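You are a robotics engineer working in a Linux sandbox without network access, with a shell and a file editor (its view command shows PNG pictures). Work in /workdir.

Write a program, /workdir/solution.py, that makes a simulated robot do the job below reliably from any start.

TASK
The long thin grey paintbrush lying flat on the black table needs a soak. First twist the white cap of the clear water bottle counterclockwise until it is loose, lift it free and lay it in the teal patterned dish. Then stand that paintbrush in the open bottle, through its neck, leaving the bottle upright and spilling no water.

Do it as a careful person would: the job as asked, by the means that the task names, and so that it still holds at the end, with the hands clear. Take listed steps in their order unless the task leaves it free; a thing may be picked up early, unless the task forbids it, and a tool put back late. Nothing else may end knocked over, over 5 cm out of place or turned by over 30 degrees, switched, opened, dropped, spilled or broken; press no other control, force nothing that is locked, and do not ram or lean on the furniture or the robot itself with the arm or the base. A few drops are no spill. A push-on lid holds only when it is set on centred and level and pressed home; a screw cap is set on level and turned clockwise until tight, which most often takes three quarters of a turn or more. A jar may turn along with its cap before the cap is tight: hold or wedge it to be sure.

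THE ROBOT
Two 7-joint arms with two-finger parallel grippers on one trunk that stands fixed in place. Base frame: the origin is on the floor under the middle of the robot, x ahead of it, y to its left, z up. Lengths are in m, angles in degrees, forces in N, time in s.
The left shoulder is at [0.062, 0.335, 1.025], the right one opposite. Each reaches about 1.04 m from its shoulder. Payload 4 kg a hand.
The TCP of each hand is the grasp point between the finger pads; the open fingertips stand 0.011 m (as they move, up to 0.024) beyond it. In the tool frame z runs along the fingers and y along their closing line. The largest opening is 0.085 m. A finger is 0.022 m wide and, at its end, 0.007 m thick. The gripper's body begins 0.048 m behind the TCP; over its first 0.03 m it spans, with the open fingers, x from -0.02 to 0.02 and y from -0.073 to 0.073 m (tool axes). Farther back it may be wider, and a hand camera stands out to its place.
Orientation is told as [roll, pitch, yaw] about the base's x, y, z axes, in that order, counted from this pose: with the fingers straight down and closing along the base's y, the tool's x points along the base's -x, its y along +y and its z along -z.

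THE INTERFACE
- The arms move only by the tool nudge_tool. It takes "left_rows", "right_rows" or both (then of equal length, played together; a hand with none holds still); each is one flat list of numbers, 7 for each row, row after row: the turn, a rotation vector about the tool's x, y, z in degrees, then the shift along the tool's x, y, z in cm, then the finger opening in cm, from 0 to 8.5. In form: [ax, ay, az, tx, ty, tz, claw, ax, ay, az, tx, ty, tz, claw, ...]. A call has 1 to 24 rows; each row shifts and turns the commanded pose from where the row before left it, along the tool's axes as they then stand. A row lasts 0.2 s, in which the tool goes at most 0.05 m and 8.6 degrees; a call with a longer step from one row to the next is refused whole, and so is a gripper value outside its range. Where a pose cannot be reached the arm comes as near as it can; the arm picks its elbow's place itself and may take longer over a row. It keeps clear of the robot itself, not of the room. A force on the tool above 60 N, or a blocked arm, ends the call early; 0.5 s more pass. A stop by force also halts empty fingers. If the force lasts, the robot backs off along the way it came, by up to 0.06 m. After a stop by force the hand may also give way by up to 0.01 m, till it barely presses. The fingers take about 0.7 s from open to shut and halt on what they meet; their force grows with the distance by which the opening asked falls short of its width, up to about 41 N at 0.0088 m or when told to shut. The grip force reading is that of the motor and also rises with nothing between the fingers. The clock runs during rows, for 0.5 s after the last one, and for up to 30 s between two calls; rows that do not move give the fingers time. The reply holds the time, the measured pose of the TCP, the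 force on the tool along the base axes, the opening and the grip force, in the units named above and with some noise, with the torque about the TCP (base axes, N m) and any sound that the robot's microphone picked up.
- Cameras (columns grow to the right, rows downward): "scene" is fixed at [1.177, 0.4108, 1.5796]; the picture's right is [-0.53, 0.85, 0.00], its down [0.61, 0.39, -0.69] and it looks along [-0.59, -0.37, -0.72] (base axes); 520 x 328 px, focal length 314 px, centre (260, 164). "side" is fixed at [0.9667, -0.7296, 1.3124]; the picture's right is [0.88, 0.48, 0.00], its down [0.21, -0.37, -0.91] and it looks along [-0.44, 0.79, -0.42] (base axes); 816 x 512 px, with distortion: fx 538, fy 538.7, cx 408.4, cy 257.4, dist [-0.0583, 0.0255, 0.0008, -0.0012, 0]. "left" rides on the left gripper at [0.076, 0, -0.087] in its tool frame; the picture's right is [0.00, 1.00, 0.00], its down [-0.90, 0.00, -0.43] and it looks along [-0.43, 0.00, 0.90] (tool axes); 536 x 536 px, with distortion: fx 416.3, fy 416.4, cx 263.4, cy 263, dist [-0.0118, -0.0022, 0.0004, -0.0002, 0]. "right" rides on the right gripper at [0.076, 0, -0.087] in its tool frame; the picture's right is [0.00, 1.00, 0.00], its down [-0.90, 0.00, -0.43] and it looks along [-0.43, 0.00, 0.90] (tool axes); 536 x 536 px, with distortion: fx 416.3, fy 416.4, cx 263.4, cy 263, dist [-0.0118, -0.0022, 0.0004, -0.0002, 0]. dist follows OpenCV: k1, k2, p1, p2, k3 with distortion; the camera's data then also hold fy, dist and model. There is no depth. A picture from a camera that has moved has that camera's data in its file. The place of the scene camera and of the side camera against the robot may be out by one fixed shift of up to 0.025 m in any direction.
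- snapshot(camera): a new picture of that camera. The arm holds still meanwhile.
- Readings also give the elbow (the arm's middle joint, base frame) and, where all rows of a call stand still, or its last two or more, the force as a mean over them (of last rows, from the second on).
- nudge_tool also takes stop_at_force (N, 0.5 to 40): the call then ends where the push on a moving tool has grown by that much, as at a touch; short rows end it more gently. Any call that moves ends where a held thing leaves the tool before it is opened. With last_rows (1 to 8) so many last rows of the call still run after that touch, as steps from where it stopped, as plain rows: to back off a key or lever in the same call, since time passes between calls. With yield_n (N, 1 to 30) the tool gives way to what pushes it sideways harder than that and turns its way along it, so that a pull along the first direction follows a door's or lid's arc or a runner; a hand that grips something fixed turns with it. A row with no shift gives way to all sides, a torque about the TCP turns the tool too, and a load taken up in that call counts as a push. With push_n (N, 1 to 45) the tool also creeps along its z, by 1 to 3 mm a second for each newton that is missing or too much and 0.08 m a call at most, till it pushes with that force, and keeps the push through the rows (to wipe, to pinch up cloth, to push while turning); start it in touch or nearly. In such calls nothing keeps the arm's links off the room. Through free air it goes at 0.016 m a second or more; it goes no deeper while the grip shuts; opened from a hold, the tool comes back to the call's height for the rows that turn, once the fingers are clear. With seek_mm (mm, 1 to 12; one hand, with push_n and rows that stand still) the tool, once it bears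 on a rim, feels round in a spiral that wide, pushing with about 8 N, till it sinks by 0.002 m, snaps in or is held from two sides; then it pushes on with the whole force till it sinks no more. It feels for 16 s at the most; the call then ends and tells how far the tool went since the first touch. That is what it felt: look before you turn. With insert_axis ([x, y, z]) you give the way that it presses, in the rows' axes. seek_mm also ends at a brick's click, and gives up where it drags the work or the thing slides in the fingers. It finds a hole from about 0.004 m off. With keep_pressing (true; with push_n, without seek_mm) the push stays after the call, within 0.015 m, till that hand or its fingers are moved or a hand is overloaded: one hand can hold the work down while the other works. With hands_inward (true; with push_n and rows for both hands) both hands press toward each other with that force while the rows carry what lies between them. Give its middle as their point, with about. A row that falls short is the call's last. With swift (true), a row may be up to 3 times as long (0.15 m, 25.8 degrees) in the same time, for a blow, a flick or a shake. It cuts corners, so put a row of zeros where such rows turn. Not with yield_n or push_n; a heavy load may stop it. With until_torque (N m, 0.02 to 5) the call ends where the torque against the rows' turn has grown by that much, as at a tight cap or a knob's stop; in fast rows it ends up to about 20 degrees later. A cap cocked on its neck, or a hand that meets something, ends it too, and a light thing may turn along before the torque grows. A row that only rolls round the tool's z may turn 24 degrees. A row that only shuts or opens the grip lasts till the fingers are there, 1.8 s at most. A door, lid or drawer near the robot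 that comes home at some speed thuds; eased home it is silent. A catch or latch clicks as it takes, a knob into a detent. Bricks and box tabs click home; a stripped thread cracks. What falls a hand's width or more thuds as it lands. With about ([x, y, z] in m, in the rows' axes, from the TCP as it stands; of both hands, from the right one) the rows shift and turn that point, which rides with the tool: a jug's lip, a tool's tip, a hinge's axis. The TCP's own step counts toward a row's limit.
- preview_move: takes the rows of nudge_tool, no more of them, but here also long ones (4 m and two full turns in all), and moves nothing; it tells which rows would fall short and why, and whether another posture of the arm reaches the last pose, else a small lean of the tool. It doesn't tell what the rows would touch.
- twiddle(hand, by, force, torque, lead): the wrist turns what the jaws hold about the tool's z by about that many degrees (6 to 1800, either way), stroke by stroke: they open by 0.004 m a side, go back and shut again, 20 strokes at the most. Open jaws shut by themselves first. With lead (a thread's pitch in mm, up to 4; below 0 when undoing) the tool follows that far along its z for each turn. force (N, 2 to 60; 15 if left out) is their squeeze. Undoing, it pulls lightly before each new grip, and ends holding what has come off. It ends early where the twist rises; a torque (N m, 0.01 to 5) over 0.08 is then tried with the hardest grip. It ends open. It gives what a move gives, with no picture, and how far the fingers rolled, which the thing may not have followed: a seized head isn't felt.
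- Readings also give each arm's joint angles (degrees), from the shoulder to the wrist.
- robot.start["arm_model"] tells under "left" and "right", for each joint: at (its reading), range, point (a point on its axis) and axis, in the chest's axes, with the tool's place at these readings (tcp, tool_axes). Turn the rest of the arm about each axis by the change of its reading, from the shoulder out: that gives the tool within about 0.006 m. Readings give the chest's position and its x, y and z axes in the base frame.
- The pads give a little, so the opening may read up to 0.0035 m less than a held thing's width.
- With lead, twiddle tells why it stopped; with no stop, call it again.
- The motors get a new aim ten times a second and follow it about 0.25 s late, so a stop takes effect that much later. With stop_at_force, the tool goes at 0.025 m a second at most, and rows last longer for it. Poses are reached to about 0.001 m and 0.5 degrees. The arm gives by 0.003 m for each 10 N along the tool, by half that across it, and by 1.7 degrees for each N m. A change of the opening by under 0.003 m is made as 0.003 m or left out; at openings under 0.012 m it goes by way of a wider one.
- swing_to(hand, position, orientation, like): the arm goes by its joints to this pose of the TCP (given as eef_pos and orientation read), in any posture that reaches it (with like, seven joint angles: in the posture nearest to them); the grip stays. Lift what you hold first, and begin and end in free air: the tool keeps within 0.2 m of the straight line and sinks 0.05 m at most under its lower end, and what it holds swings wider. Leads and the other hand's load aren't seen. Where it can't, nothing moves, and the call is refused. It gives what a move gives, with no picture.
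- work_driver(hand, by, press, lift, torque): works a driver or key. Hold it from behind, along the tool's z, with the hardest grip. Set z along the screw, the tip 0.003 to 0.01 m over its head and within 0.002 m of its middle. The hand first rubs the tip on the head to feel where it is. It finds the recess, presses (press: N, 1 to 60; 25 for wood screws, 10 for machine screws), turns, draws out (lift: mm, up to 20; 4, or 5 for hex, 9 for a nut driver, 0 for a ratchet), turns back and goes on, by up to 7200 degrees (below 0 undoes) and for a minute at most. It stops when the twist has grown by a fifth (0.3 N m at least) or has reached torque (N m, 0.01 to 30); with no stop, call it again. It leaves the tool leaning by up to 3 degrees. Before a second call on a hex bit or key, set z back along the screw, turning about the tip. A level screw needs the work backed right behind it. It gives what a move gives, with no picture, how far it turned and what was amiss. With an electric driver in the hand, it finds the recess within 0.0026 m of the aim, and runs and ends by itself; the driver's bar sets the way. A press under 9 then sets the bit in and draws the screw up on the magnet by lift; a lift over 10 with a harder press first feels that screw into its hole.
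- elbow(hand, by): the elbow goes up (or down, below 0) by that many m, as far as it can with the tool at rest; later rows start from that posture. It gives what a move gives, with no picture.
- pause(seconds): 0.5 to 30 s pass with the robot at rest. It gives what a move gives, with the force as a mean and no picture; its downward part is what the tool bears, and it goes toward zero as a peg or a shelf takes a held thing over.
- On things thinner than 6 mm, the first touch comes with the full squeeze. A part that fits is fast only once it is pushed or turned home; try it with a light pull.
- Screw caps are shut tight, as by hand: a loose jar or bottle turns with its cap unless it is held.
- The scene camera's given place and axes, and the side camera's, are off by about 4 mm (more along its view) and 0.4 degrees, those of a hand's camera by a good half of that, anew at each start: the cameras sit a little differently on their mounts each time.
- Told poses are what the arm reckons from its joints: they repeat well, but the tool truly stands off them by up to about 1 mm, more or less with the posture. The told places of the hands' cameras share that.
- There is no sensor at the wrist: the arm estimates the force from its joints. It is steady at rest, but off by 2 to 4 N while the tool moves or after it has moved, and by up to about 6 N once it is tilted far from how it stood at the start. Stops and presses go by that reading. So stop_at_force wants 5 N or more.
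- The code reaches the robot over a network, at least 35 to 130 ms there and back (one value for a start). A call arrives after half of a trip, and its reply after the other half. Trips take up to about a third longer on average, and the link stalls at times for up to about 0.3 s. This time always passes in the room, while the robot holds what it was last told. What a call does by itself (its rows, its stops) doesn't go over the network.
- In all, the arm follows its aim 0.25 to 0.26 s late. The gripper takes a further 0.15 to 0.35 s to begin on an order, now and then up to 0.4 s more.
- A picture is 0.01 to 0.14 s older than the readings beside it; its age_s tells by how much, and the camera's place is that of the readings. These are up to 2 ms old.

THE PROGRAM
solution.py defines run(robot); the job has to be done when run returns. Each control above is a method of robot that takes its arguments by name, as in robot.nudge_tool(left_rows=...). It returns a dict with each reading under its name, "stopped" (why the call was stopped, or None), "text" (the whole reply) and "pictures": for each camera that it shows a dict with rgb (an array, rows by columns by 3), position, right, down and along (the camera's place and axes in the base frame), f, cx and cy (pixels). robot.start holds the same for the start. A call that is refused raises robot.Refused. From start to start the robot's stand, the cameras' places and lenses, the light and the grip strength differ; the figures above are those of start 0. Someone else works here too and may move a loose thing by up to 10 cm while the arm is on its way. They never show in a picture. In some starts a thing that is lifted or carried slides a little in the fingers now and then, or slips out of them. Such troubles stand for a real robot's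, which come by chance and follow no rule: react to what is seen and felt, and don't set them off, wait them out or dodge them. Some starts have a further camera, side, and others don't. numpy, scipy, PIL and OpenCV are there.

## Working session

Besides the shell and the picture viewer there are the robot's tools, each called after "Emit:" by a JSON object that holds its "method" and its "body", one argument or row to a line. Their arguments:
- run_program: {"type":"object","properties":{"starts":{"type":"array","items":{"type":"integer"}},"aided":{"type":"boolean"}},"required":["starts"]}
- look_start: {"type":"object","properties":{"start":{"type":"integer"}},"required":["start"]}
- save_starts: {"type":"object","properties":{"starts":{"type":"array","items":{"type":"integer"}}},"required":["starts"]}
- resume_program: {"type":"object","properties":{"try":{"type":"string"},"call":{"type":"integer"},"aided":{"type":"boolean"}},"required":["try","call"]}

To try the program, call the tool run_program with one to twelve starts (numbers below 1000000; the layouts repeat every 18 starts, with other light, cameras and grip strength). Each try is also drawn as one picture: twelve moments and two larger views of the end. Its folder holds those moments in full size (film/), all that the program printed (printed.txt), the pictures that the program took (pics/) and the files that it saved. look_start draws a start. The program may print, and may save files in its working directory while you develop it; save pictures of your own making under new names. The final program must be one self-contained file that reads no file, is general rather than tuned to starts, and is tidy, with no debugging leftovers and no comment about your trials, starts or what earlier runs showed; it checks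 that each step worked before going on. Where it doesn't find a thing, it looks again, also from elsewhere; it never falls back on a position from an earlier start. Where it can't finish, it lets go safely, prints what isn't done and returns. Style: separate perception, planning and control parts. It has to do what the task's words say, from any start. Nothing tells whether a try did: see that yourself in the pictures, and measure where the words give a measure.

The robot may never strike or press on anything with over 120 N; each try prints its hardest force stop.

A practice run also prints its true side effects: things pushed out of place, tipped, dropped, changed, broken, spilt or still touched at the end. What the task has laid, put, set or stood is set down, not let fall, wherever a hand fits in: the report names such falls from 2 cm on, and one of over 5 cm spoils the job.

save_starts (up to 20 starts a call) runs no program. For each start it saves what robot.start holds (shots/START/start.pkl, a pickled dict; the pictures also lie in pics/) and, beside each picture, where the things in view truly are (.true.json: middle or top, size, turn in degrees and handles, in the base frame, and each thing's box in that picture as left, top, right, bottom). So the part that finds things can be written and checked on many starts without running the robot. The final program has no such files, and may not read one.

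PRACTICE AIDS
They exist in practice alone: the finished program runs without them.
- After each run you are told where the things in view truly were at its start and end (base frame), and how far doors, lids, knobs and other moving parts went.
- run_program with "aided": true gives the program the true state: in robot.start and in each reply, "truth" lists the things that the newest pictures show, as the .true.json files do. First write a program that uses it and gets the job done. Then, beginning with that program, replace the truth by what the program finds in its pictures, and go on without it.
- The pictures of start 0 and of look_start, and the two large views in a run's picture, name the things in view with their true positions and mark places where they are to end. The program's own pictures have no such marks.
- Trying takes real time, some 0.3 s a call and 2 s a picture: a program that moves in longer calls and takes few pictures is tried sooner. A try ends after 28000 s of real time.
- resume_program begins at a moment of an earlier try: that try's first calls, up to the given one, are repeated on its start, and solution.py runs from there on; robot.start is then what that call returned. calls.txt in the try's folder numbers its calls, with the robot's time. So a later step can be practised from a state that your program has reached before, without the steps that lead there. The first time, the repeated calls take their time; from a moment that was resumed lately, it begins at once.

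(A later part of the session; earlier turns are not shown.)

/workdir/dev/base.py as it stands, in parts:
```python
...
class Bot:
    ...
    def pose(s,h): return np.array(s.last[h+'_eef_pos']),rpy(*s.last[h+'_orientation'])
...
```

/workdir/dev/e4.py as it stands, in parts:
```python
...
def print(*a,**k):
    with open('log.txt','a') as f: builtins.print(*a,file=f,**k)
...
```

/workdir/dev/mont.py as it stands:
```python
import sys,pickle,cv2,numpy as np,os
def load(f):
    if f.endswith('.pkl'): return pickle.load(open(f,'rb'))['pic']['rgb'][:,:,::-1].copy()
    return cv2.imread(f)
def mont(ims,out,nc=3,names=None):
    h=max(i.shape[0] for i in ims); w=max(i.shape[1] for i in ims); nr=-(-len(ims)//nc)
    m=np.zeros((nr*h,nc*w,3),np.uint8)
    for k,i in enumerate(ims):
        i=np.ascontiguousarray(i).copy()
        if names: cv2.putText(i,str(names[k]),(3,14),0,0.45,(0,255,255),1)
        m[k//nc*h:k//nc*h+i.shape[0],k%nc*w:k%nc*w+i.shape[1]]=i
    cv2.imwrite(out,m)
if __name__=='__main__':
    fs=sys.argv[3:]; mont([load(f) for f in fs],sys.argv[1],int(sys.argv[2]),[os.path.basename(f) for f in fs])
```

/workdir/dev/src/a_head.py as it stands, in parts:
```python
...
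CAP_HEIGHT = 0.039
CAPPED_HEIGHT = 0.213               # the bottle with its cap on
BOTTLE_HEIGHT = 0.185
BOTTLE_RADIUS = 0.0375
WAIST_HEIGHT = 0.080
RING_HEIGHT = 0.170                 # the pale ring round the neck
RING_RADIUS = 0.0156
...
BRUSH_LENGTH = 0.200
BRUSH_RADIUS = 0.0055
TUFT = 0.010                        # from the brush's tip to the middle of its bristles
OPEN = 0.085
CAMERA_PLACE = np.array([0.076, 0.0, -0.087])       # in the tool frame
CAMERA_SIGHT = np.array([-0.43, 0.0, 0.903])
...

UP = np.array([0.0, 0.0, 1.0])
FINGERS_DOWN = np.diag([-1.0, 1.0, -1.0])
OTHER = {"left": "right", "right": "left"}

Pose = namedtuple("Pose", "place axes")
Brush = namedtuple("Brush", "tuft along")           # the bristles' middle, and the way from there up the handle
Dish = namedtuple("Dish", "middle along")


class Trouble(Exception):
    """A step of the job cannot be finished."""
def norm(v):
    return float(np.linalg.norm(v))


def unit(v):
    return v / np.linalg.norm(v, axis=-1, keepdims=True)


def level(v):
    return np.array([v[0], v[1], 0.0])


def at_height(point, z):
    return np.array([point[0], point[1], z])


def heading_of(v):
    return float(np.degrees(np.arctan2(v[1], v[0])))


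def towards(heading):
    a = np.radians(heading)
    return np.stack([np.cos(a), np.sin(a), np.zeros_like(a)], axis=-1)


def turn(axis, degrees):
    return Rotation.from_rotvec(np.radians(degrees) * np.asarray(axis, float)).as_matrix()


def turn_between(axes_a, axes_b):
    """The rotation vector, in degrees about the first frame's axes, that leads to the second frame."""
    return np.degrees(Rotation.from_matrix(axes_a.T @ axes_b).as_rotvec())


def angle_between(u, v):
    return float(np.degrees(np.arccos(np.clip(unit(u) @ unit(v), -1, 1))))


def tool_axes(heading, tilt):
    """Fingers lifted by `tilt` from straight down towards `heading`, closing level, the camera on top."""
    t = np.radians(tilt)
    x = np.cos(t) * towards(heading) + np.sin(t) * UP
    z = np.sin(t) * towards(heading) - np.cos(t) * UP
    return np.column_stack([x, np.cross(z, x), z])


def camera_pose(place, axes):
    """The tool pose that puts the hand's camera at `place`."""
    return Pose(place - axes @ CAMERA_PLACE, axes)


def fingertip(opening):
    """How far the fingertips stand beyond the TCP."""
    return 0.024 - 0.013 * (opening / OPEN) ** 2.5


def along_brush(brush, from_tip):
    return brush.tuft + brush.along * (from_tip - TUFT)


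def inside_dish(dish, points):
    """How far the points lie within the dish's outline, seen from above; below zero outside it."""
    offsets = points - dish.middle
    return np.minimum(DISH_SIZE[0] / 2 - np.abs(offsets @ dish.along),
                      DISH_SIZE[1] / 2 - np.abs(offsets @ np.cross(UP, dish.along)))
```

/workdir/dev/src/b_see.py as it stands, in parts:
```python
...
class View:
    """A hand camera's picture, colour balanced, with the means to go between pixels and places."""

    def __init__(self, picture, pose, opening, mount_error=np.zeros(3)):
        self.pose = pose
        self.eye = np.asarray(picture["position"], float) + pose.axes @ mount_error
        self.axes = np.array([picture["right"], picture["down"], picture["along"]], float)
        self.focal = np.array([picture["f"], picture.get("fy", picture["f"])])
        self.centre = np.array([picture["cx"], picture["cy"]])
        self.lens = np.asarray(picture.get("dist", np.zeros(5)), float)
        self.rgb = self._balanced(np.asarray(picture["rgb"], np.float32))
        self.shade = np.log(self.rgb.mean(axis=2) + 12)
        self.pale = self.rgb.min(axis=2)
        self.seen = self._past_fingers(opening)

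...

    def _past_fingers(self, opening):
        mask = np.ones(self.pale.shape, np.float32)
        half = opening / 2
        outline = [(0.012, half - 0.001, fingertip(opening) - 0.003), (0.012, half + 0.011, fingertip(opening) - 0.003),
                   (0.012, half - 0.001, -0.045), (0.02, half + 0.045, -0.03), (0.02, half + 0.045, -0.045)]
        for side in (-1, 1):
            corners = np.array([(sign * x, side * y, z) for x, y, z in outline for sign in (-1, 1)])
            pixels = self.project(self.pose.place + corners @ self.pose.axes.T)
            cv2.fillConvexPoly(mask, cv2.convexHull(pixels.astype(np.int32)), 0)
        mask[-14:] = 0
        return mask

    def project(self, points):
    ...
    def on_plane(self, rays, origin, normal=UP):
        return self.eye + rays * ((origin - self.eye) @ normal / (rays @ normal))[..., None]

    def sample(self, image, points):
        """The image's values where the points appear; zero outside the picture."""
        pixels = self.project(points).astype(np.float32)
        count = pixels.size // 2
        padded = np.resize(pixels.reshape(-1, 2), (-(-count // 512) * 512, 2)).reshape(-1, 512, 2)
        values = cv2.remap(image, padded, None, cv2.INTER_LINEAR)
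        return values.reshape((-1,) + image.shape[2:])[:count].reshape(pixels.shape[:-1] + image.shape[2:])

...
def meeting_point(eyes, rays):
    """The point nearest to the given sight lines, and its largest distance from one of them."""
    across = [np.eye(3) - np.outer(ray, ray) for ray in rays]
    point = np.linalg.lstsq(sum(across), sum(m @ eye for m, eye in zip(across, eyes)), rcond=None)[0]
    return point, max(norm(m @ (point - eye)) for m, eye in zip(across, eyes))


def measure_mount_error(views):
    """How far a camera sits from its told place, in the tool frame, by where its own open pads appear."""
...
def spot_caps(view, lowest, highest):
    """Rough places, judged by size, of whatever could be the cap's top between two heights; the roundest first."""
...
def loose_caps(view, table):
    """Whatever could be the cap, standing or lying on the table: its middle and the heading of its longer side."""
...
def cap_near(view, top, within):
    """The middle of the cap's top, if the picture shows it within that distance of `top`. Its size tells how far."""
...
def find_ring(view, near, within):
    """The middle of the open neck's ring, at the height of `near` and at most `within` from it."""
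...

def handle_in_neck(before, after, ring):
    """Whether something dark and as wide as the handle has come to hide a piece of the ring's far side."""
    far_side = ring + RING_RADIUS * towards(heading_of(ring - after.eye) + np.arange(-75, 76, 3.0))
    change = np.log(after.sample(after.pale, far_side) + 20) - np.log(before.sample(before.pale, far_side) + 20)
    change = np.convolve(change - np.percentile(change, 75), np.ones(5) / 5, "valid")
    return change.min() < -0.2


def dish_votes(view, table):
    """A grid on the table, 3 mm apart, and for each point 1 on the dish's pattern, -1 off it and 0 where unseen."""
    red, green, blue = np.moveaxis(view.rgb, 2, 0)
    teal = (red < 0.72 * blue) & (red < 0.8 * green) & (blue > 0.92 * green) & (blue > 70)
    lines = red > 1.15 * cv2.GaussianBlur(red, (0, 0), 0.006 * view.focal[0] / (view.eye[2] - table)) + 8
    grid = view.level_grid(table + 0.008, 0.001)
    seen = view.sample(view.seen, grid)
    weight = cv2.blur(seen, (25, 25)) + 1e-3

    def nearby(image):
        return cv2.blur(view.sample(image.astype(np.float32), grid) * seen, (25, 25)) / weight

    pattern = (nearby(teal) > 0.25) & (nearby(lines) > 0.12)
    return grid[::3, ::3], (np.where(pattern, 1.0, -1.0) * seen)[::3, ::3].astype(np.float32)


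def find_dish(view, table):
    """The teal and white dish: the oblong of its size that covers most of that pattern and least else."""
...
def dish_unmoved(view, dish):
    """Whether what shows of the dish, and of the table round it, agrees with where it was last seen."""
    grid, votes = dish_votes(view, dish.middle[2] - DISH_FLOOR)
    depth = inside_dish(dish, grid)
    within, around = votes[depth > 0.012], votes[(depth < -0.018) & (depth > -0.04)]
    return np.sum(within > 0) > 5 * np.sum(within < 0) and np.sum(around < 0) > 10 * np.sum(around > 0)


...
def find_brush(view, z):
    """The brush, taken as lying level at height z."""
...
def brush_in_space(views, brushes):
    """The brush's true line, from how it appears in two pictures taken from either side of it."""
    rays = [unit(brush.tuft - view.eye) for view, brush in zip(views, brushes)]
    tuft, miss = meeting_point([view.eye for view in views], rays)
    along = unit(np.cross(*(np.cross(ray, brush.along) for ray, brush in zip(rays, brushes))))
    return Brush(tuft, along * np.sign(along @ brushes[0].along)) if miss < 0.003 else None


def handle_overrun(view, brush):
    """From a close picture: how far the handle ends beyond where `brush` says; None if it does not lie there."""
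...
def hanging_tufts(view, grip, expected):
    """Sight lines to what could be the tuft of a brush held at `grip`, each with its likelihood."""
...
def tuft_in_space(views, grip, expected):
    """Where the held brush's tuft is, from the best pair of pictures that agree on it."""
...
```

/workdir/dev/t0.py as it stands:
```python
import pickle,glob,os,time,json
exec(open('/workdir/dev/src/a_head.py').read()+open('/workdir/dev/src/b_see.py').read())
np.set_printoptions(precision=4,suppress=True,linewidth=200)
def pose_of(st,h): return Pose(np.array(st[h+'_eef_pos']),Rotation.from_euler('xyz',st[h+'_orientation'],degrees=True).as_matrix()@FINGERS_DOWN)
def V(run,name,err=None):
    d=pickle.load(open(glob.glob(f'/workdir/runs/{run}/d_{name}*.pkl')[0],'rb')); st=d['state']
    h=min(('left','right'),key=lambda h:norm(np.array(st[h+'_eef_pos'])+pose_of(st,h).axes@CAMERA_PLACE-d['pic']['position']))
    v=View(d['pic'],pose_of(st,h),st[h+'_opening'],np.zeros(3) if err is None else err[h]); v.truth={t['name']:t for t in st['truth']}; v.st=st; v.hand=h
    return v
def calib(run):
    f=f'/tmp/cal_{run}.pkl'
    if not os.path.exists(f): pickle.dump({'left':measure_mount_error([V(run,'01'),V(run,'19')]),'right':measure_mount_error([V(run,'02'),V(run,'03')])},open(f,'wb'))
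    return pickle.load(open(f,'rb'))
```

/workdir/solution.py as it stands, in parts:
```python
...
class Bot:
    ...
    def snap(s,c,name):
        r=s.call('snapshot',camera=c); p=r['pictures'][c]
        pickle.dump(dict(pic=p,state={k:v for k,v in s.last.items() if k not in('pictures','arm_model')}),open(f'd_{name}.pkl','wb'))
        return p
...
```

```bash
cd /workdir/dev; python3 - <<'E'
s=open('src/b_see.py').read()
s=s.replace("change.min() < -0.2","change.min() < -0.6")
s=s.replace("def __init__(self, picture, pose, opening, mount_error=np.zeros(3)):","def __init__(self, picture, pose, opening, mount_error=np.zeros(3), laden=False):")
s=s.replace("self._past_fingers(opening)","self._past_fingers(opening, laden)").replace("def _past_fingers(self, opening):","def _past_fingers(self, opening, laden):")
s=s.replace('''        for side in (-1, 1):
            corners = np.array([(sign * x, side * y, z) for x, y, z in outline for sign in (-1, 1)])
            pixels = self.project(self.pose.place + corners @ self.pose.axes.T)
''','''        bodies = [[(sign * x, side * y, z) for x, y, z in outline for sign in (-1, 1)] for side in (-1, 1)]
        if laden:
            bodies.append(list(product((-0.024, 0.012), (-half, half), (-0.024, 0.02))))
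        for corners in bodies:
            pixels = self.project(self.pose.place + np.array(corners) @ self.pose.axes.T)
''')
open('src/b_see.py','w').write(s)
s=open('t0.py').read()
s=s.replace("def V(run,name,err=None):","def V(run,name,err=None,laden=False):").replace("else err[h]);","else err[h],laden);")
open('t0.py','w').write(s)
E
cat > t4.py <<'E'
from t0 import *
from mont import mont
ims=[]
for i in range(8):
    run=f'006_start{i}'; err=calib(run)
    d=find_dish(V(run,'02',err),0.74)
    print(i,[[int(dish_unmoved(V(run,n,err,True),Dish(d.middle+s,d.along))) for s in([0,0,0],[0.01,0.01,0],[0,0.03,0],[-0.06,0,0],[0.07,0,0])] for n in('12','13')],[find_dish(V(run,n,err,True),0.74) is not None for n in('11','12')])
    if i<3:
      for n in('12','13'):
        v=V(run,n,err,True); ims.append(cv2.resize((v.rgb*(0.4+0.6*v.seen[...,None]))[:,:,::-1].clip(0,255).astype(np.uint8),None,fx=.6,fy=.6))
mont(ims,'/tmp/m.png',3)
E
time python3 t4.py
```

```text
0 [[1, 1, 0, 0, 0], [1, 1, 0, 0, 0]] [False, True]
1 [[1, 1, 1, 0, 0], [1, 1, 0, 0, 0]] [True, True]
2 [[1, 1, 0, 0, 0], [1, 1, 0, 0, 0]] [True, True]
3 [[1, 1, 0, 0, 0], [1, 1, 0, 0, 0]] [False, True]
4 [[1, 1, 0, 0, 0], [1, 1, 0, 0, 0]] [True, True]
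5 [[1, 1, 0, 0, 0], [1, 1, 0, 0, 0]] [True, True]
6 [[1, 1, 0, 0, 0], [1, 1, 0, 0, 0]] [False, True]
7 [[1, 1, 0, 0, 0], [1, 1, 0, 0, 0]] [True, True]
real	0m13.692s
user	0m13.543s
sys	0m0.488s
```

View /tmp/m.png

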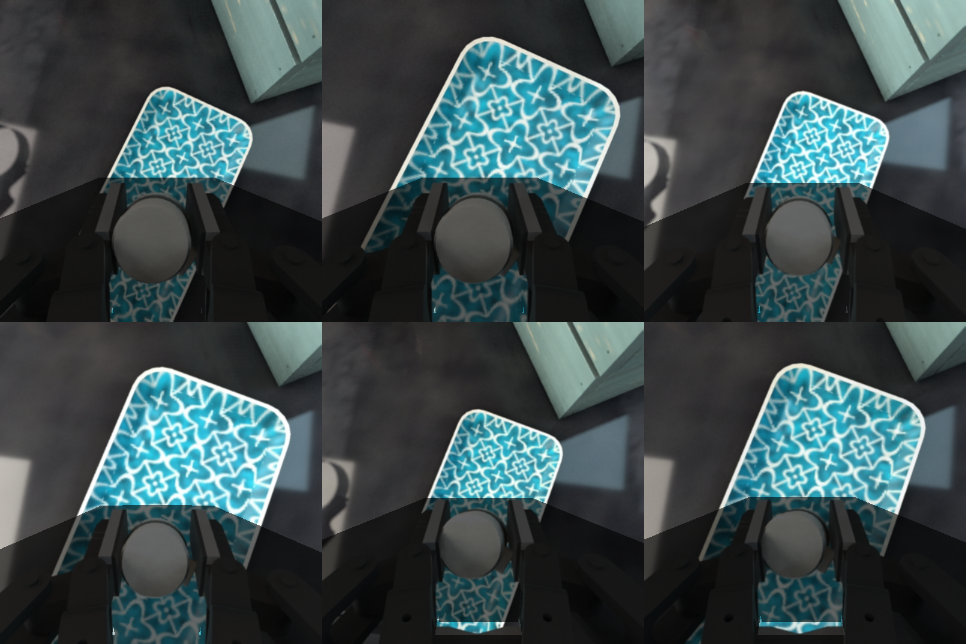

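```bash
cd /workdir/dev; python3 - <<'E'
s=open('src/b_see.py').read()
a=s.index("def handle_in_neck"); b=s.index("def dish_votes")
s=s[:a]+'''def handle_in_neck(view, ring):
    """Whether something dark and as wide as the handle hides a piece of the ring's far side."""
    spokes = np.arange(-180, 180, 3.0)
    pale = np.log(view.sample(view.pale, ring + RING_RADIUS * towards(heading_of(ring - view.eye) + spokes)) + 20)
    far_side = np.convolve(pale[np.abs(spokes) < 70], np.ones(5) / 5, "valid")
    return far_side.min() < np.percentile(pale, 35) - 0.6


'''+s[b:]
open('src/b_see.py','w').write(s)
s=open('src/a_head.py').read()
s=s.replace('''OTHER = {"left": "right", "right": "left"}
''','')
s=s.replace('''def turn(axis, degrees):
    return Rotation.from_rotvec(np.radians(degrees) * np.asarray(axis, float)).as_matrix()
''','''def turn(axis, degrees):
    return cv2.Rodrigues(np.radians(degrees) * np.asarray(axis, float))[0]
''')
s=s.replace('''def camera_pose(place, axes):
    """The tool pose that puts the hand's camera at `place`."""
    return Pose(place - axes @ CAMERA_PLACE, axes)
''','''def shifted(pose, shift):
    return Pose(pose.place + shift, pose.axes)
''')
s=s.replace('''Dish = namedtuple("Dish", "middle along")
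''','''Dish = namedtuple("Dish", "middle along")
Hold = namedtuple("Hold", "point hang length")      # in the tool frame: the brush's gripped point, way and length to the tip
Grasp = namedtuple("Grasp", "arm pose hold heading")
''')
s=s.replace('''UP = np.array([0.0, 0.0, 1.0])
''','''FINGER_HALF_WIDTH = 0.011
SHOULDER = np.array([0.062, 0.335, 1.025])          # the left one

UP = np.array([0.0, 0.0, 1.0])
''')
open('src/a_head.py','w').write(s)
E
cat > src/c_plan.py <<'E'
# ----------------------------------------------------------------------------------------------------------------------
# Planning
# ----------------------------------------------------------------------------------------------------------------------

Pace = namedtuple("Pace", "step turn")              # the most that one row goes
BRISK, STEADY, SLOW, CREEP = Pace(0.04, 7.0), Pace(0.02, 5.0), Pace(0.01, 3.0), Pace(0.003, 2.0)

TRAVEL_HEIGHT = CAPPED_HEIGHT + 0.035               # of the TCP over the table, clear of all that stands there
CAP_GRIP_DEPTH = 0.012                              # of the TCP under the cap's top
CAP_OPENING, BRUSH_OPENING = 0.055, 0.024
THREAD_PITCH = 0.004


class Arm:
    """One arm's kinematics."""

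    def __init__(self, name, readings):
        model = readings["arm_model"][name]
        chest, axes = np.array(readings["chest position"]), np.array(readings["chest axes"]).T
        self.name, self.side = name, 1 if name == "left" else -1
        self.shoulder = SHOULDER * [1, self.side, 1]
        self.model_joints = np.array(model["at"])
        self.model_tool = Pose(chest + axes @ model["tcp"], axes @ np.array(model["tool_axes"]).T)
        self.hinges = list(zip(unit(np.array(model["axis"])) @ axes.T, chest + np.array(model["point"]) @ axes.T))
        self.lowest, self.highest = (np.array(model["range"]) + [5, -5]).T
        self.lowest[3] = 20

    def bearing(self, point):
        return heading_of(point - self.shoulder)

    def _tool(self, joints):
        """The tool's pose at these joint angles, and how it moves with each of them."""
        turned, moved, hinges = np.eye(3), np.zeros(3), []
        for (axis, point), angle in zip(self.hinges, joints - self.model_joints):
            hinges.append((turned @ axis, turned @ point + moved))
            step = turn(axis, angle)
            turned, moved = turned @ step, moved + turned @ (point - step @ point)
        pose = Pose(turned @ self.model_tool.place + moved, turned @ self.model_tool.axes)
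        axes, points = np.array(hinges).swapaxes(0, 1)
        return pose, np.vstack([np.cross(axes, pose.place - points).T, 0.3 * axes.T])

    def posture(self, pose, near=None):
        """Joint angles for a pose, near the given ones or else near a relaxed posture; None if it is out of reach."""
        joints = np.array([self.bearing(pose.place), 20, 0, 80, 0, 45, 0] if near is None else near, float)
        for _ in range(40):
            now, jacobian = self._tool(joints)
            miss = np.r_[pose.place - now.place, 0.3 * now.axes @ np.radians(turn_between(now.axes, pose.axes))]
            if norm(miss) < 0.0005:
                return joints
            step = np.degrees(jacobian.T @ np.linalg.solve(jacobian @ jacobian.T + 1e-4 * np.eye(6), miss))
            joints = np.clip(joints + step * min(1, 15 / np.abs(step).max()), self.lowest, self.highest)
        return None

    def reaches(self, *poses):
        return all(self.posture(pose) is not None for pose in poses)

    def follow(self, poses, joints):
        """The joint angles after going through the poses; None if the arm cannot keep to them."""
        for pose in poses[2:-1:3] + poses[-1:]:
            joints = self.posture(pose, joints)
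            if joints is None:
                break
        return joints


def path(start, goal, pace, long_way=False):
    """Poses along a straight line, the fingers swinging the short way while the hand rolls about them."""
    swing = angle_between(start.axes[:, 2], goal.axes[:, 2])
    hinge = unit(np.cross(start.axes[:, 2], goal.axes[:, 2])) if swing > 0.001 else UP
    roll = turn_between(turn(hinge, swing) @ start.axes, goal.axes)[2]
    if long_way:
        roll -= np.copysign(360, roll)
    count = int(max(norm(goal.place - start.place) / pace.step, np.hypot(swing, roll) / pace.turn)) + 1
    return [Pose(start.place + t * (goal.place - start.place), turn(hinge, t * swing) @ start.axes @ turn(UP, t * roll))
            for t in np.arange(1, count + 1) / count]


def route(arm, joints, start, goal, pace, adjust=lambda pose: pose):
    """A path that rolls the way the wrist allows, with the joint angles at its end: None if neither way does."""
    ways = [[adjust(pose) for pose in path(start, goal, pace, long_way)] for long_way in (False, True)]
    for poses in ways if angle_between(start.axes[:, 1], goal.axes[:, 1]) > 30 else ways[:1]:
        end = arm.follow(poses, joints)
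        if end is not None:
            return poses, end
    return ways[0], None


def backed(pose, z):
    """The pose drawn back along its fingers, which point downward, till it is at height z."""
    return shifted(pose, pose.axes[:, 2] * (z - pose.place[2]) / pose.axes[2, 2])


def rest_pose(arm):
    return Pose(arm.shoulder + [0.45, 0.02 * arm.side, 0.13], tool_axes(0, 30))


def lookouts(arm):
    """High poses from which the hand's camera covers, between them, its side and the middle of the work top."""
    for ahead, aside, tilt in ((0.66, 0.2, 30), (0.66, 0.0, 30), (0.62, 0.45, 30), (0.76, 0.3, 45), (0.76, 0.05, 45)):
        place = np.array([ahead, arm.side * aside, arm.shoulder[2] + 0.13])
        yield Pose(place, tool_axes(arm.bearing(place), tilt))


def camera_over(target, height, heading, tilt, above_centre=0):
    """The pose whose camera is `height` over the target and shows it that many degrees above the picture's centre."""
    axes = tool_axes(heading, tilt)
    sight = axes @ turn([0, 1, 0], above_centre) @ CAMERA_SIGHT
    return Pose(target + sight * height / sight[2] - axes @ CAMERA_PLACE, axes)


def first_reachable(arm, poses, purpose):
    for pose in poses:
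        if arm.reaches(pose):
            return pose
    raise Trouble(f"the {arm.name} hand cannot reach far enough to {purpose}")


def viewpoint(arm, target, height, above_centre=0):
    poses = (camera_over(target, height, arm.bearing(target), tilt, above_centre) for tilt in (28, 36, 44, 52, 60))
    return first_reachable(arm, poses, "look")


def side_views(arm, ring):
    """Poses that show the neck and what hangs over it; all but the first leave room for the other hand to come down."""
    poses = (camera_over(ring + 0.04 * UP, 0.126, arm.bearing(ring) - arm.side * aside, 80)
             for aside in (5, 55, 40, 68, 30))
    return [pose for pose in poses if arm.reaches(pose)]


def clear_of_bottle(pose, opening, foot):
    """Whether the hand, as a row of balls, stays off the bottle at this pose and on its way there along the fingers."""
    half = opening / 2
    balls = np.array([(0, 0, -0.1, 0.045), (0, 0, -0.15, 0.05), (0, 0, -0.2, 0.055), (0.076, 0, -0.095, 0.032)]
                     + [(0, side * y, z, radius) for side in (-1, 1) for y, z, radius in
                        ((half + 0.001, 0.012, 0.013), (half + 0.008, -0.02, 0.019), (half / 2 + 0.028, -0.055, 0.024))])
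    middles = pose.place + (balls[:, :3] - np.arange(0, 0.2, 0.02)[:, None, None] * UP) @ pose.axes.T - foot
    undersides = middles[..., 2] - 0.7 * balls[:, 3]
    outline = np.interp(undersides, [0.135, RING_HEIGHT, BOTTLE_HEIGHT + 0.01, BOTTLE_HEIGHT + 0.02],
                        [BOTTLE_RADIUS, 0.018, 0.018, -0.1])
    return bool(np.all(np.linalg.norm(middles[..., :2], axis=-1) > outline + balls[:, 3] + 0.004))


def bottle_approach(arm, foot):
    """A level hand's way to the bottle's waist: waiting, near and round it."""
    poses = (Pose(foot + WAIST_HEIGHT * UP, tool_axes(arm.bearing(foot) - arm.side * aside, 88)) for aside in (5, 0))
    grip = first_reachable(arm, poses, "hold the bottle")
    return [shifted(grip, rise * UP - back * grip.axes[:, 2]) for back, rise in ((0.16, 0.05), (0.08, 0), (0, 0))]


def cap_stroke(arm, top):
    """Poses that turn the cap counterclockwise about its own axis and rise with its thread."""
    for tilt, span in ((32, 100), (38, 100), (44, 100), (44, 70), (52, 70), (52, 50)):
        poses = [Pose(top + (THREAD_PITCH * angle / 360 - CAP_GRIP_DEPTH) * UP,
                      tool_axes(arm.bearing(top) - span / 2 + angle, tilt)) for angle in np.linspace(0, span, 17)]
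        if arm.reaches(shifted(poses[0], 0.06 * UP), shifted(poses[-1], 0.06 * UP)):
            return poses
    raise Trouble("the cap is out of reach")


def cap_laying(arm, spot, foot, tilt):
    """The pose at which the cap, held as it came off, stands on the spot."""
    place = spot + (CAP_HEIGHT - CAP_GRIP_DEPTH) * UP
    poses = (Pose(place, tool_axes(arm.bearing(spot) + aside, tilt + more))
             for more in (0, 10, 20) for aside in (10, -15, 35, -40))
    return first_reachable(arm, (pose for pose in poses if clear_of_bottle(pose, CAP_OPENING, foot)), "lay the cap")


def cap_grasp(arm, middle, heading, table, foot, dish):
    """A pose round a loose cap: square to it if can be, with the fingers clear of the dish's rim."""
    def awkwardness(pose):
        askew = (heading_of(pose.axes[:, 1]) - heading + 45) % 90 - 45
        fingers = middle + np.outer([-1, 1], pose.axes[:, 1]) * (CAP_OPENING / 2 + 0.003)
        on_rim = np.maximum(0.014 - np.abs(inside_dish(dish, fingers) - 0.003), 0).sum()
        return abs(askew) + 5000 * on_rim + angle_between(pose.axes[:, 2], -UP)

    choices = (tool_axes(arm.bearing(middle) + aside, tilt) for tilt in (15, 25, 35, 45) for aside in range(-60, 61, 8))
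    poses = (Pose(at_height(middle, table + 0.019) - 0.014 * axes[:, 2], axes) for axes in choices)
    usable = (pose for pose in sorted(poses, key=awkwardness) if clear_of_bottle(pose, CAP_OPENING, foot))
    return first_reachable(arm, usable, "pick up the cap")


def hanging_pose(hold, heading, tip):
    """The pose at which the held brush hangs straight down with its tip at `tip`, the fingers along `heading`."""
    forward = unit(UP - hold.hang * hold.hang[2])
    in_tool = np.array([hold.hang, forward, np.cross(hold.hang, forward)])
    axes = np.column_stack([-UP, towards(heading), np.cross(-UP, towards(heading))]) @ in_tool
    return Pose(tip - axes @ (hold.point + hold.hang * hold.length), axes)


def standing_pose(hold, heading, foot):
    """As deep as the brush can be put into the bottle: to the bottom, or till the fingers are just over the mouth."""
    pose = hanging_pose(hold, heading, foot + 0.002 * UP)
    corners = np.array([(x, 0, z) for x in (-FINGER_HALF_WIDTH, FINGER_HALF_WIDTH) for z in (-0.006, fingertip(0))])
    underside = pose.place[2] + (corners @ pose.axes[2]).min()
    return shifted(pose, max(0, foot[2] + BOTTLE_HEIGHT + 0.002 - underside) * UP)


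def tip_kept_over(hold, z):
    """A rule for poses that raises them till the held brush's tip is at height z at least."""
    def raised(pose):
        tip = pose.place + pose.axes @ (hold.point + hold.hang * hold.length)
        return shifted(pose, max(0, z - tip[2]) * UP)

    return raised


def brush_grip(brush, from_end, flip, pitch, lean):
    """The fingertips round the handle, pitched towards the tuft and leaning about the brush, and the hold they get."""
    across = unit(np.cross(UP, brush.along))
    down = np.cross(across, brush.along)
    square = np.column_stack([-flip * brush.along, np.cross(down, -flip * brush.along), down])
    axes = turn(brush.along, lean) @ turn(across, pitch) @ square
    tuftward, downward = -brush.along @ axes, down @ axes
    x = 0.8 * FINGER_HALF_WIDTH * np.clip(downward[0] / 0.5, -1, 1)
    lowest = FINGER_HALF_WIDTH * abs(downward[0]) + fingertip(0) * downward[2]
    point = np.array([x, 0, (lowest - BRUSH_RADIUS - x * downward[0]) / downward[2]])
    length = BRUSH_LENGTH - from_end
    return Pose(along_brush(brush, length) - axes @ point, axes), Hold(point, tuftward, length)


def brush_grasp(arms, brush, foot, failed):
    """The plainest grasp of the handle's end from which an arm can go on to stand the brush in the bottle."""
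    def awkwardness(choice):
        arm, from_end, flip, pitch, lean = choice
        far = norm(level(along_brush(brush, BRUSH_LENGTH) - arm.shoulder))
        return abs(pitch - 2) / 12 + (lean / 6) ** 2 + 250 * from_end - flip / 4 + 3 * far

    clear_height = foot[2] + BOTTLE_HEIGHT + 0.025
    choices = product(arms, (0.012, 0.022, 0.034), (1, -1), range(-20, 50, 10), (0, 5, -5, 10, -10, 15, -15))
    for arm, *grip in sorted(choices, key=awkwardness):
        pose, hold = brush_grip(brush, *grip)
        if any(norm(pose.place + pose.axes @ hold.point - place) < 0.007 for place in failed):
            continue
        if not arm.near_enough(pose) or not clear_of_bottle(pose, BRUSH_OPENING, foot):
            continue
        above, rest = backed(pose, foot[2] + TRAVEL_HEIGHT), rest_pose(arm)
        joints = route(arm, arm.posture(rest), rest, above, BRISK)[1]
        if joints is None or arm.posture(pose, joints) is None:
            continue
        for heading in arm.bearing(foot) - arm.side * np.array([24, 5, 40]):
            over = hanging_pose(hold, heading, at_height(foot, clear_height))
            end = route(arm, joints, above, over, BRISK, tip_kept_over(hold, clear_height))[1]
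            if end is not None and arm.posture(standing_pose(hold, heading, foot), end) is not None:
                return Grasp(arm, pose, hold, heading)
    raise Trouble("no hand can get at the end of the brush's handle")


E
python3 - <<'E'
s=open('/workdir/dev/src/c_plan.py').read()
s=s.replace('''    def _tool(self, joints):''','''    def near_enough(self, pose):
        return norm(pose.place - WRIST_TO_TCP * pose.axes[:, 2] - self.shoulder) < SHOULDER_TO_WRIST

    def _tool(self, joints):''').replace('''near a relaxed posture; None if it is out of reach."""
''','''near a relaxed posture; None if it is out of reach."""
        if not self.near_enough(pose):
            return None
''')
open('/workdir/dev/src/c_plan.py','w').write(s)
s=open('/workdir/dev/src/a_head.py').read()
s=s.replace('''          # the left one
''','''          # the left one
SHOULDER_TO_WRIST, WRIST_TO_TCP = 0.725, 0.31
''')
open('/workdir/dev/src/a_head.py','w').write(s)
E
cat > src/d_act.py <<'E'
# ----------------------------------------------------------------------------------------------------------------------
# Control
# ----------------------------------------------------------------------------------------------------------------------

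TOUCH_FORCE = 6
ROWS_PER_CALL = 24


class Link:
    """The way to the robot. It keeps the latest readings and notices when a held thing is lost."""

    def __init__(self, robot):
        self.robot, self.readings, self.held_widths = robot, dict(robot.start), {}

    def call(self, control, **arguments):
        try:
            reply = getattr(self.robot, control)(**arguments)
        except self.robot.Refused as refusal:
            raise Trouble(f"a move was refused ({refusal})") from refusal
        self.readings.update(reply)
        stop = reply["stopped"] or ""
        for name, width in list(self.held_widths.items()):
            if self.readings[f"{name}_opening"] < width / 2 or ("left the tool" in stop and f"{name} hand" in stop):
                del self.held_widths[name]
                raise Trouble(f"what the {name} hand held has slipped out")
        return reply


class Hand:
    """One arm with its gripper and camera."""

    def __init__(self, link, name):
        self.link, self.name, self.arm = link, name, Arm(name, link.readings)
        self.asked_opening = OPEN
        self.mount_error = np.zeros(3)

    def read(self, quantity):
        return np.array(self.link.readings[f"{self.name}_{quantity}"])

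    @property
    def pose(self):
        axes = Rotation.from_euler("xyz", self.read("orientation"), degrees=True).as_matrix() @ FINGERS_DOWN
        return Pose(self.read("eef_pos"), axes)

    @property
    def laden(self):
        return self.name in self.link.held_widths

    def is_at(self, pose):
        return norm(self.pose.place - pose.place) < 0.005 and norm(turn_between(self.pose.axes, pose.axes)) < 2.5

    def look(self):
        picture = self.link.call("snapshot", camera=self.name)["pictures"][self.name]
        return View(picture, self.pose, float(self.read("opening")), self.mount_error, self.laden)

    def get_ready(self):
        """Take a relaxed posture at the rest pose, and find out on the way how the camera sits."""
        views = [self.look()]
        self.swing(rest_pose(self.arm))
        self.mount_error = measure_mount_error(views + [self.look()])

    def swing(self, goal):
        joints = self.arm.posture(goal)
        orientation = Rotation.from_matrix(goal.axes @ FINGERS_DOWN).as_euler("xyz", degrees=True)
        self.link.call("swing_to", hand=self.name, position=goal.place.tolist(), orientation=orientation.tolist(),
                       **({} if joints is None else {"like": joints.tolist()}))

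    def follow(self, poses, **guard):
        """Go through the poses, a row for each. Tells whether the guard's touch ended the move."""
        rows = [[*turn_between(a.axes, b.axes), *(100 * (b.place - a.place) @ a.axes), 100 * self.asked_opening]
                for a, b in zip([self.pose] + poses, poses)]
        for first in range(0, len(rows), ROWS_PER_CALL):
            numbers = np.ravel(rows[first:first + ROWS_PER_CALL]).tolist()
            stop = self.link.call("nudge_tool", **{f"{self.name}_rows": numbers}, **guard)["stopped"]
            if stop and not guard:
                raise Trouble(f"the {self.name} hand was stopped on its way")
            if stop:
                return True
        return False

    def go(self, goal, pace, **options):
        """Go towards a pose, as near as the arm comes."""
        self.follow(route(self.arm, self.read("joint angles"), self.pose, goal, pace, **options)[0])

    def move(self, goal, pace=BRISK):
        """Go to a pose, and make sure of having come there."""
        for _ in range(2):
            self.go(goal, pace)
            if self.is_at(goal):
                return
        raise Trouble(f"the {self.name} hand did not get where it was sent")

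    def rise(self, height, pace=STEADY):
        self.go(shifted(self.pose, height * UP), pace)

    def feel_down(self, goal, expected):
        """Creep down to a pose or to a touch. One more than `expected` short of it counts only if it holds when tried
        again. Gives how far short the hand is."""
        for _ in range(4):
            start = self.pose
            touched = self.follow(path(start, goal, CREEP), stop_at_force=TOUCH_FORCE)
            short = self.pose.place[2] - goal.place[2]
            if not touched or short < expected or start.place[2] - self.pose.place[2] < 0.002:
                break
        return short

    def pull_up(self, height):
        """Rise a little against whatever holds the hand back, and let both arms settle."""
        goal = shifted(self.pose, height * UP)
        self.follow(path(self.pose, goal, CREEP) + [goal] * 3)

    def open(self, opening=OPEN):
        self.link.held_widths.pop(self.name, None)
        self.asked_opening = opening
        self.follow([self.pose])

    def grip(self, narrowest, widest):
        """Shut the fingers. Tells whether they hold something of the right width."""
        self.open(0.0)
        width = float(self.read("opening"))
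        if narrowest < width < widest:
            self.link.held_widths[self.name] = width
        return self.laden


E
cat > src/e_job.py <<'E'
# ----------------------------------------------------------------------------------------------------------------------
# The job
# ----------------------------------------------------------------------------------------------------------------------

ATTEMPTS = 7
MOST_STROKES = 14


class Job:
    """The steps of the job. Each begins with empty hands and by looking, so it can be begun again after trouble."""

    def __init__(self, robot):
        link = Link(robot)
        self.left, self.right = Hand(link, "left"), Hand(link, "right")
        self.foot = None                # the middle of the bottle's bottom
        self.dish = None
        self.cap_turned = False
        self.failed_grips = []          # places on the brush that the fingers could not get round
        self.put_backs = {}             # for a hand that carries something: how to set that down again

    @property
    def table(self):
        return self.foot[2]

    def other(self, hand):
        return self.right if hand is self.left else self.left

    # Getting about

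    def withdraw(self, hand):
        """Draw back along the fingers, then rise to the travelling height."""
        pose = hand.pose
        if self.foot is not None and pose.place[2] < self.table + TRAVEL_HEIGHT - 0.02:
            height = self.table + TRAVEL_HEIGHT
            steep = pose.axes[2, 2] < -0.5
            hand.go(backed(pose, height) if steep else shifted(pose, -0.1 * pose.axes[:, 2]), STEADY)
            if not steep:
                hand.rise(height - hand.pose.place[2], BRISK)

    def travel(self, hand, goal):
        """Go to a pose that is clear of everything on the table."""
        self.withdraw(hand)
        if not hand.is_at(goal):
            hand.go(goal, STEADY if hand.laden else BRISK)
        if not hand.is_at(goal):
            hand.swing(goal)

    def rest(self, hand):
        if not hand.laden:
            self.travel(hand, rest_pose(hand.arm))

    def look_from(self, hand, pose):
        self.travel(hand, pose)
        return hand.look()

    def search(self, *hands):
        """Pictures from one lookout after another, each with the hand that took it."""
        for poses in zip(*(lookouts(hand.arm) for hand in hands)):
            for hand, pose in zip(hands, poses):
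                self.rest(self.other(hand))
                yield hand, self.look_from(hand, pose)

    def let_go(self):
        """Set down whatever is carried, open both hands and take them to rest."""
        for hand in (self.right, self.left):
            put_back = self.put_backs.pop(hand, None)
            if put_back and hand.laden:
                self.try_to(put_back)
            if hand.asked_opening == 0:
                self.try_to(hand.open, OPEN if hand.read("opening") > 0.045 else CAP_OPENING)
            self.try_to(self.withdraw, hand)
            self.try_to(hand.open)
            self.try_to(self.rest, hand)

    @staticmethod
    def try_to(action, *arguments):
        try:
            action(*arguments)
        except Trouble as trouble:
            print(f"Trouble: {trouble}.")
            return False
        return True

    # Finding things

    def cap_from_above(self, top, height, within):
        return cap_near(self.look_from(self.right, viewpoint(self.right.arm, top, height)), top, within)

    def ring_from_above(self, near, within):
        return find_ring(self.look_from(self.right, viewpoint(self.right.arm, near, 0.21)), near, within)

    def locate_bottle(self):
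        """Find the bottle by its cap or, once that has been turned, by its open neck. Tells whether the cap is on."""
        for _, view in self.search(self.right):
            if self.cap_turned:
                ring = find_ring(view, self.foot + RING_HEIGHT * UP, 0.14)
                ring = None if ring is None else self.ring_from_above(ring, 0.02)
                if ring is not None:
                    self.foot = at_height(ring, self.table)
                    return False
            expected = 0.95 if self.foot is None else self.table + CAPPED_HEIGHT
            spread = 0.15 if self.foot is None else 0.05
            for top in spot_caps(view, expected - spread, expected + spread):
                top = self.cap_from_above(top, 0.26, 0.05)
                top = None if top is None else self.cap_from_above(top, 0.18, 0.012)
                if top is not None:
                    self.foot = at_height(top, self.table if self.cap_turned else top[2] - CAPPED_HEIGHT)
                    return True
        raise Trouble("the bottle is not to be found")

    def locate_dish(self):
        for _, view in self.search(self.right):
            dish = find_dish(view, self.table)
            if dish is not None:
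                self.dish = dish
                return
        raise Trouble("the dish is not to be found")

    def locate_loose_cap(self):
        """The cap's middle and heading. A white spot counts if it is still there when seen from straight above."""
        for _, view in self.search(self.right):
            for rough, _ in loose_caps(view, self.table):
                if norm(level(rough - self.right.arm.shoulder)) < 0.95:
                    close = self.look_from(self.right, viewpoint(self.right.arm, rough, 0.34))
                    for middle, heading in loose_caps(close, self.table):
                        if norm(middle - rough) < 0.02:
                            return middle, heading
        raise Trouble("the cap is not to be found")

    def measure_brush(self, hand, rough):
        """Look at the brush from either side, so that it is placed rightly even if it does not lie flat."""
        z = self.table + BRUSH_RADIUS
        middle, across = along_brush(rough, BRUSH_LENGTH / 2), np.cross(UP, rough.along)
        pose = viewpoint(hand.arm, middle, 0.36, above_centre=9)
        views = [self.look_from(hand, shifted(pose, side * across)) if hand.arm.reaches(shifted(pose, side * across))
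                 else self.look_from(hand, pose) for side in (-0.055, 0.055)]
        brushes = [find_brush(view, z) for view in views]
        found = [brush for brush in brushes if brush is not None]
        if len(found) < 2:
            return found[0] if found else None
        line = brush_in_space(views, brushes)
        if line is None:
            return found[-1]
        if max(line.tuft[2], along_brush(line, BRUSH_LENGTH)[2]) > z + 0.012:
            return line
        return Brush((found[0].tuft + found[1].tuft) / 2, unit(found[0].along + found[1].along))

    def locate_brush(self):
        for hand, view in self.search(self.left, self.right):
            rough = find_brush(view, self.table + BRUSH_RADIUS)
            brush = None if rough is None else self.measure_brush(hand, rough)
            if brush is not None:
                return brush
        raise Trouble("the brush is not to be found")

    # The cap

    def check_cap(self):
        """With the right camera over the bottle: take the cap's exact place, and make sure it has not gone elsewhere."""
        expected = self.foot + CAPPED_HEIGHT * UP
        top = cap_near(self.right.look(), expected, 0.02)
        if top is None or norm(level(top - expected)) > 0.006:
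            raise Trouble("the bottle is no longer where it was")
        return top

    def hold_bottle(self):
        """Close the left hand round the bottle's waist while the right camera watches. Gives the cap's top."""
        waiting, near, around = bottle_approach(self.left.arm, self.foot)
        self.travel(self.left, Pose(at_height(waiting.place, self.table + TRAVEL_HEIGHT), waiting.axes))
        for pose, pace in ((waiting, BRISK), (near, STEADY), (around, SLOW)):
            self.left.move(pose, pace)
            self.check_cap()
        if not self.left.grip(0.055, 0.08):
            raise Trouble("the left hand has not got the bottle")
        top = self.check_cap()
        self.foot = at_height(top, self.table)
        return top

    def cap_comes_off(self):
        """Pull gently. A cap that is still on its thread draws the bottle, and so the left hand, up with it."""
        start, holder_start = self.right.pose, self.left.pose.place[2]
        for pulls in (1, 2):
            self.right.pull_up(0.007)
            if self.left.pose.place[2] - holder_start > 0.001:
                self.right.pull_up(-0.007 * pulls)
                return False
        return self.right.pose.place[2] - start.place[2] > 0.01

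    def unscrew_cap(self, top):
        """Turn the cap stroke by stroke till it comes away, and lift it clear of the neck."""
        hand, stroke = self.right, cap_stroke(self.right.arm, top)
        hand.move(shifted(stroke[0], 0.06 * UP))
        hand.open(CAP_OPENING)
        maybe_loose = self.cap_turned
        for _ in range(MOST_STROKES):
            hand.move(stroke[0], STEADY)
            if not hand.grip(0.025, 0.042):
                raise Trouble("the right hand has not got the cap")
            if maybe_loose and self.cap_comes_off():
                break
            self.cap_turned, maybe_loose = True, False
            hand.follow([shifted(pose, hand.pose.place - stroke[0].place) for pose in stroke[1:]])
            if self.cap_comes_off():
                break
            hand.open(CAP_OPENING)
            stroke = [shifted(pose, stroke[-1].place - stroke[0].place) for pose in stroke]
            hand.follow([Pose(stroke[0].place, pose.axes) for pose in stroke[::-1]])
        else:
            raise Trouble("the cap does not come loose")
        hand.rise(0.03, SLOW)

    def pick_up_cap(self):
        middle, heading = self.locate_loose_cap()
        hand, pose = self.right, cap_grasp(self.right.arm, middle, heading, self.table, self.foot, self.dish)
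        self.travel(hand, backed(pose, self.table + TRAVEL_HEIGHT))
        hand.open(CAP_OPENING)
        hand.move(backed(pose, pose.place[2] + 0.04), STEADY)
        if hand.feel_down(pose, 0.004) > 0.002:
            hand.rise(0.004, CREEP)
        if not hand.grip(0.022, 0.048):
            raise Trouble("the right hand has not got the cap")
        self.withdraw(hand)

    def set_cap_down(self, pose):
        hand = self.right
        if hand.feel_down(shifted(pose, -0.015 * UP), 0.025) > 0.04:
            raise Trouble("something is in the cap's way")
        hand.open(CAP_OPENING)
        self.withdraw(hand)
        hand.open()

    def carry_cap_to_dish(self):
        """Bring the cap down over the dish's middle, looking on the way whether the dish is still there."""
        hand = self.right
        tilt = min(angle_between(hand.pose.axes[:, 2], -UP), 40)
        for _ in range(3):
            pose = cap_laying(hand.arm, self.dish.middle, self.foot, tilt)
            hand.go(Pose(at_height(pose.place, self.table + TRAVEL_HEIGHT), pose.axes), STEADY)
            for height in (0.11, 0.025):
                hand.move(shifted(pose, height * UP), STEADY)
                if not dish_unmoved(hand.look(), self.dish):
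                    self.locate_dish()
                    break
            else:
                return pose
        raise Trouble("the dish does not stay in one place")

    def cap_is_in_dish(self):
        for height in (0.36, 0.42):
            view = self.look_from(self.right, viewpoint(self.right.arm, self.dish.middle, height, above_centre=6))
            self.dish = find_dish(view, self.table) or self.dish
            if any(inside_dish(self.dish, middle) > 0.005 for middle, _ in loose_caps(view, self.table)):
                return True
        return False

    def lay_cap_in_dish(self):
        capped = self.locate_bottle()
        self.locate_dish()
        if capped:
            self.cap_from_above(self.foot + CAPPED_HEIGHT * UP, 0.18, 0.012)
            self.unscrew_cap(self.hold_bottle())
        else:
            self.pick_up_cap()
        self.put_backs[self.right] = self.put_cap_aside
        self.set_cap_down(self.carry_cap_to_dish())
        if not self.cap_is_in_dish():
            raise Trouble("the cap is not in the dish")
        self.let_go()

    def put_cap_aside(self):
        """Set the cap on the table, on the robot's side of the bottle."""
        hand = self.right
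        pose = cap_laying(hand.arm, self.foot + 0.1 * unit(level(self.dish.middle - self.foot)), self.foot, 32)
        self.travel(hand, Pose(at_height(pose.place, self.table + TRAVEL_HEIGHT), pose.axes))
        hand.move(shifted(pose, 0.05 * UP), STEADY)
        self.set_cap_down(pose)

    # The brush

    def pick_up_brush(self):
        """Take the brush by the end of its handle and lift it. Gives the hand and its grasp."""
        unconfirmed = None
        for _ in range(3):
            brush = self.locate_brush()
            grasp = brush_grasp((self.left.arm, self.right.arm), brush, self.foot, self.failed_grips)
            hand = self.left if grasp.arm is self.left.arm else self.right
            self.rest(self.other(hand))
            self.travel(hand, backed(grasp.pose, self.table + TRAVEL_HEIGHT))
            hand.open(BRUSH_OPENING)
            hand.move(backed(grasp.pose, grasp.pose.place[2] + 0.035), STEADY)
            overrun = handle_overrun(hand.look(), brush)
            end = along_brush(brush, BRUSH_LENGTH)
            if overrun is not None or (unconfirmed is not None and norm(end - unconfirmed) < 0.008):
                return hand, self.grip_brush(hand, grasp._replace(pose=shifted(grasp.pose, (overrun or 0) * brush.along)))
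            unconfirmed = end
            self.withdraw(hand)
            hand.open()
        raise Trouble("the brush does not stay in one place")

    def grip_brush(self, hand, grasp):
        """Feel down to the table, ease off it and shut the fingers on the handle."""
        spare = 0.006
        hand.move(shifted(grasp.pose, 0.015 * UP), SLOW)
        short = hand.feel_down(shifted(grasp.pose, -spare * UP), 2 * spare)
        if short > 0.001:
            hand.rise(0.001, CREEP)
        if short > 2 * spare + 0.002 or not hand.grip(0.004, 0.016):
            self.failed_grips.append(grasp.pose.place + grasp.pose.axes @ grasp.hold.point)
            hand.open(BRUSH_OPENING)
            raise Trouble(f"the {hand.name} hand has not got the brush")
        grasp = grasp._replace(pose=hand.pose)
        self.put_backs[hand] = lambda: self.put_brush_back(hand, grasp)
        hand.go(backed(hand.pose, hand.pose.place[2] + 0.03), SLOW)
        self.withdraw(hand)
        return grasp

    def carry_brush(self, hand, hold, goal):
        """Take the brush to a pose with its tip kept over everything on the table."""
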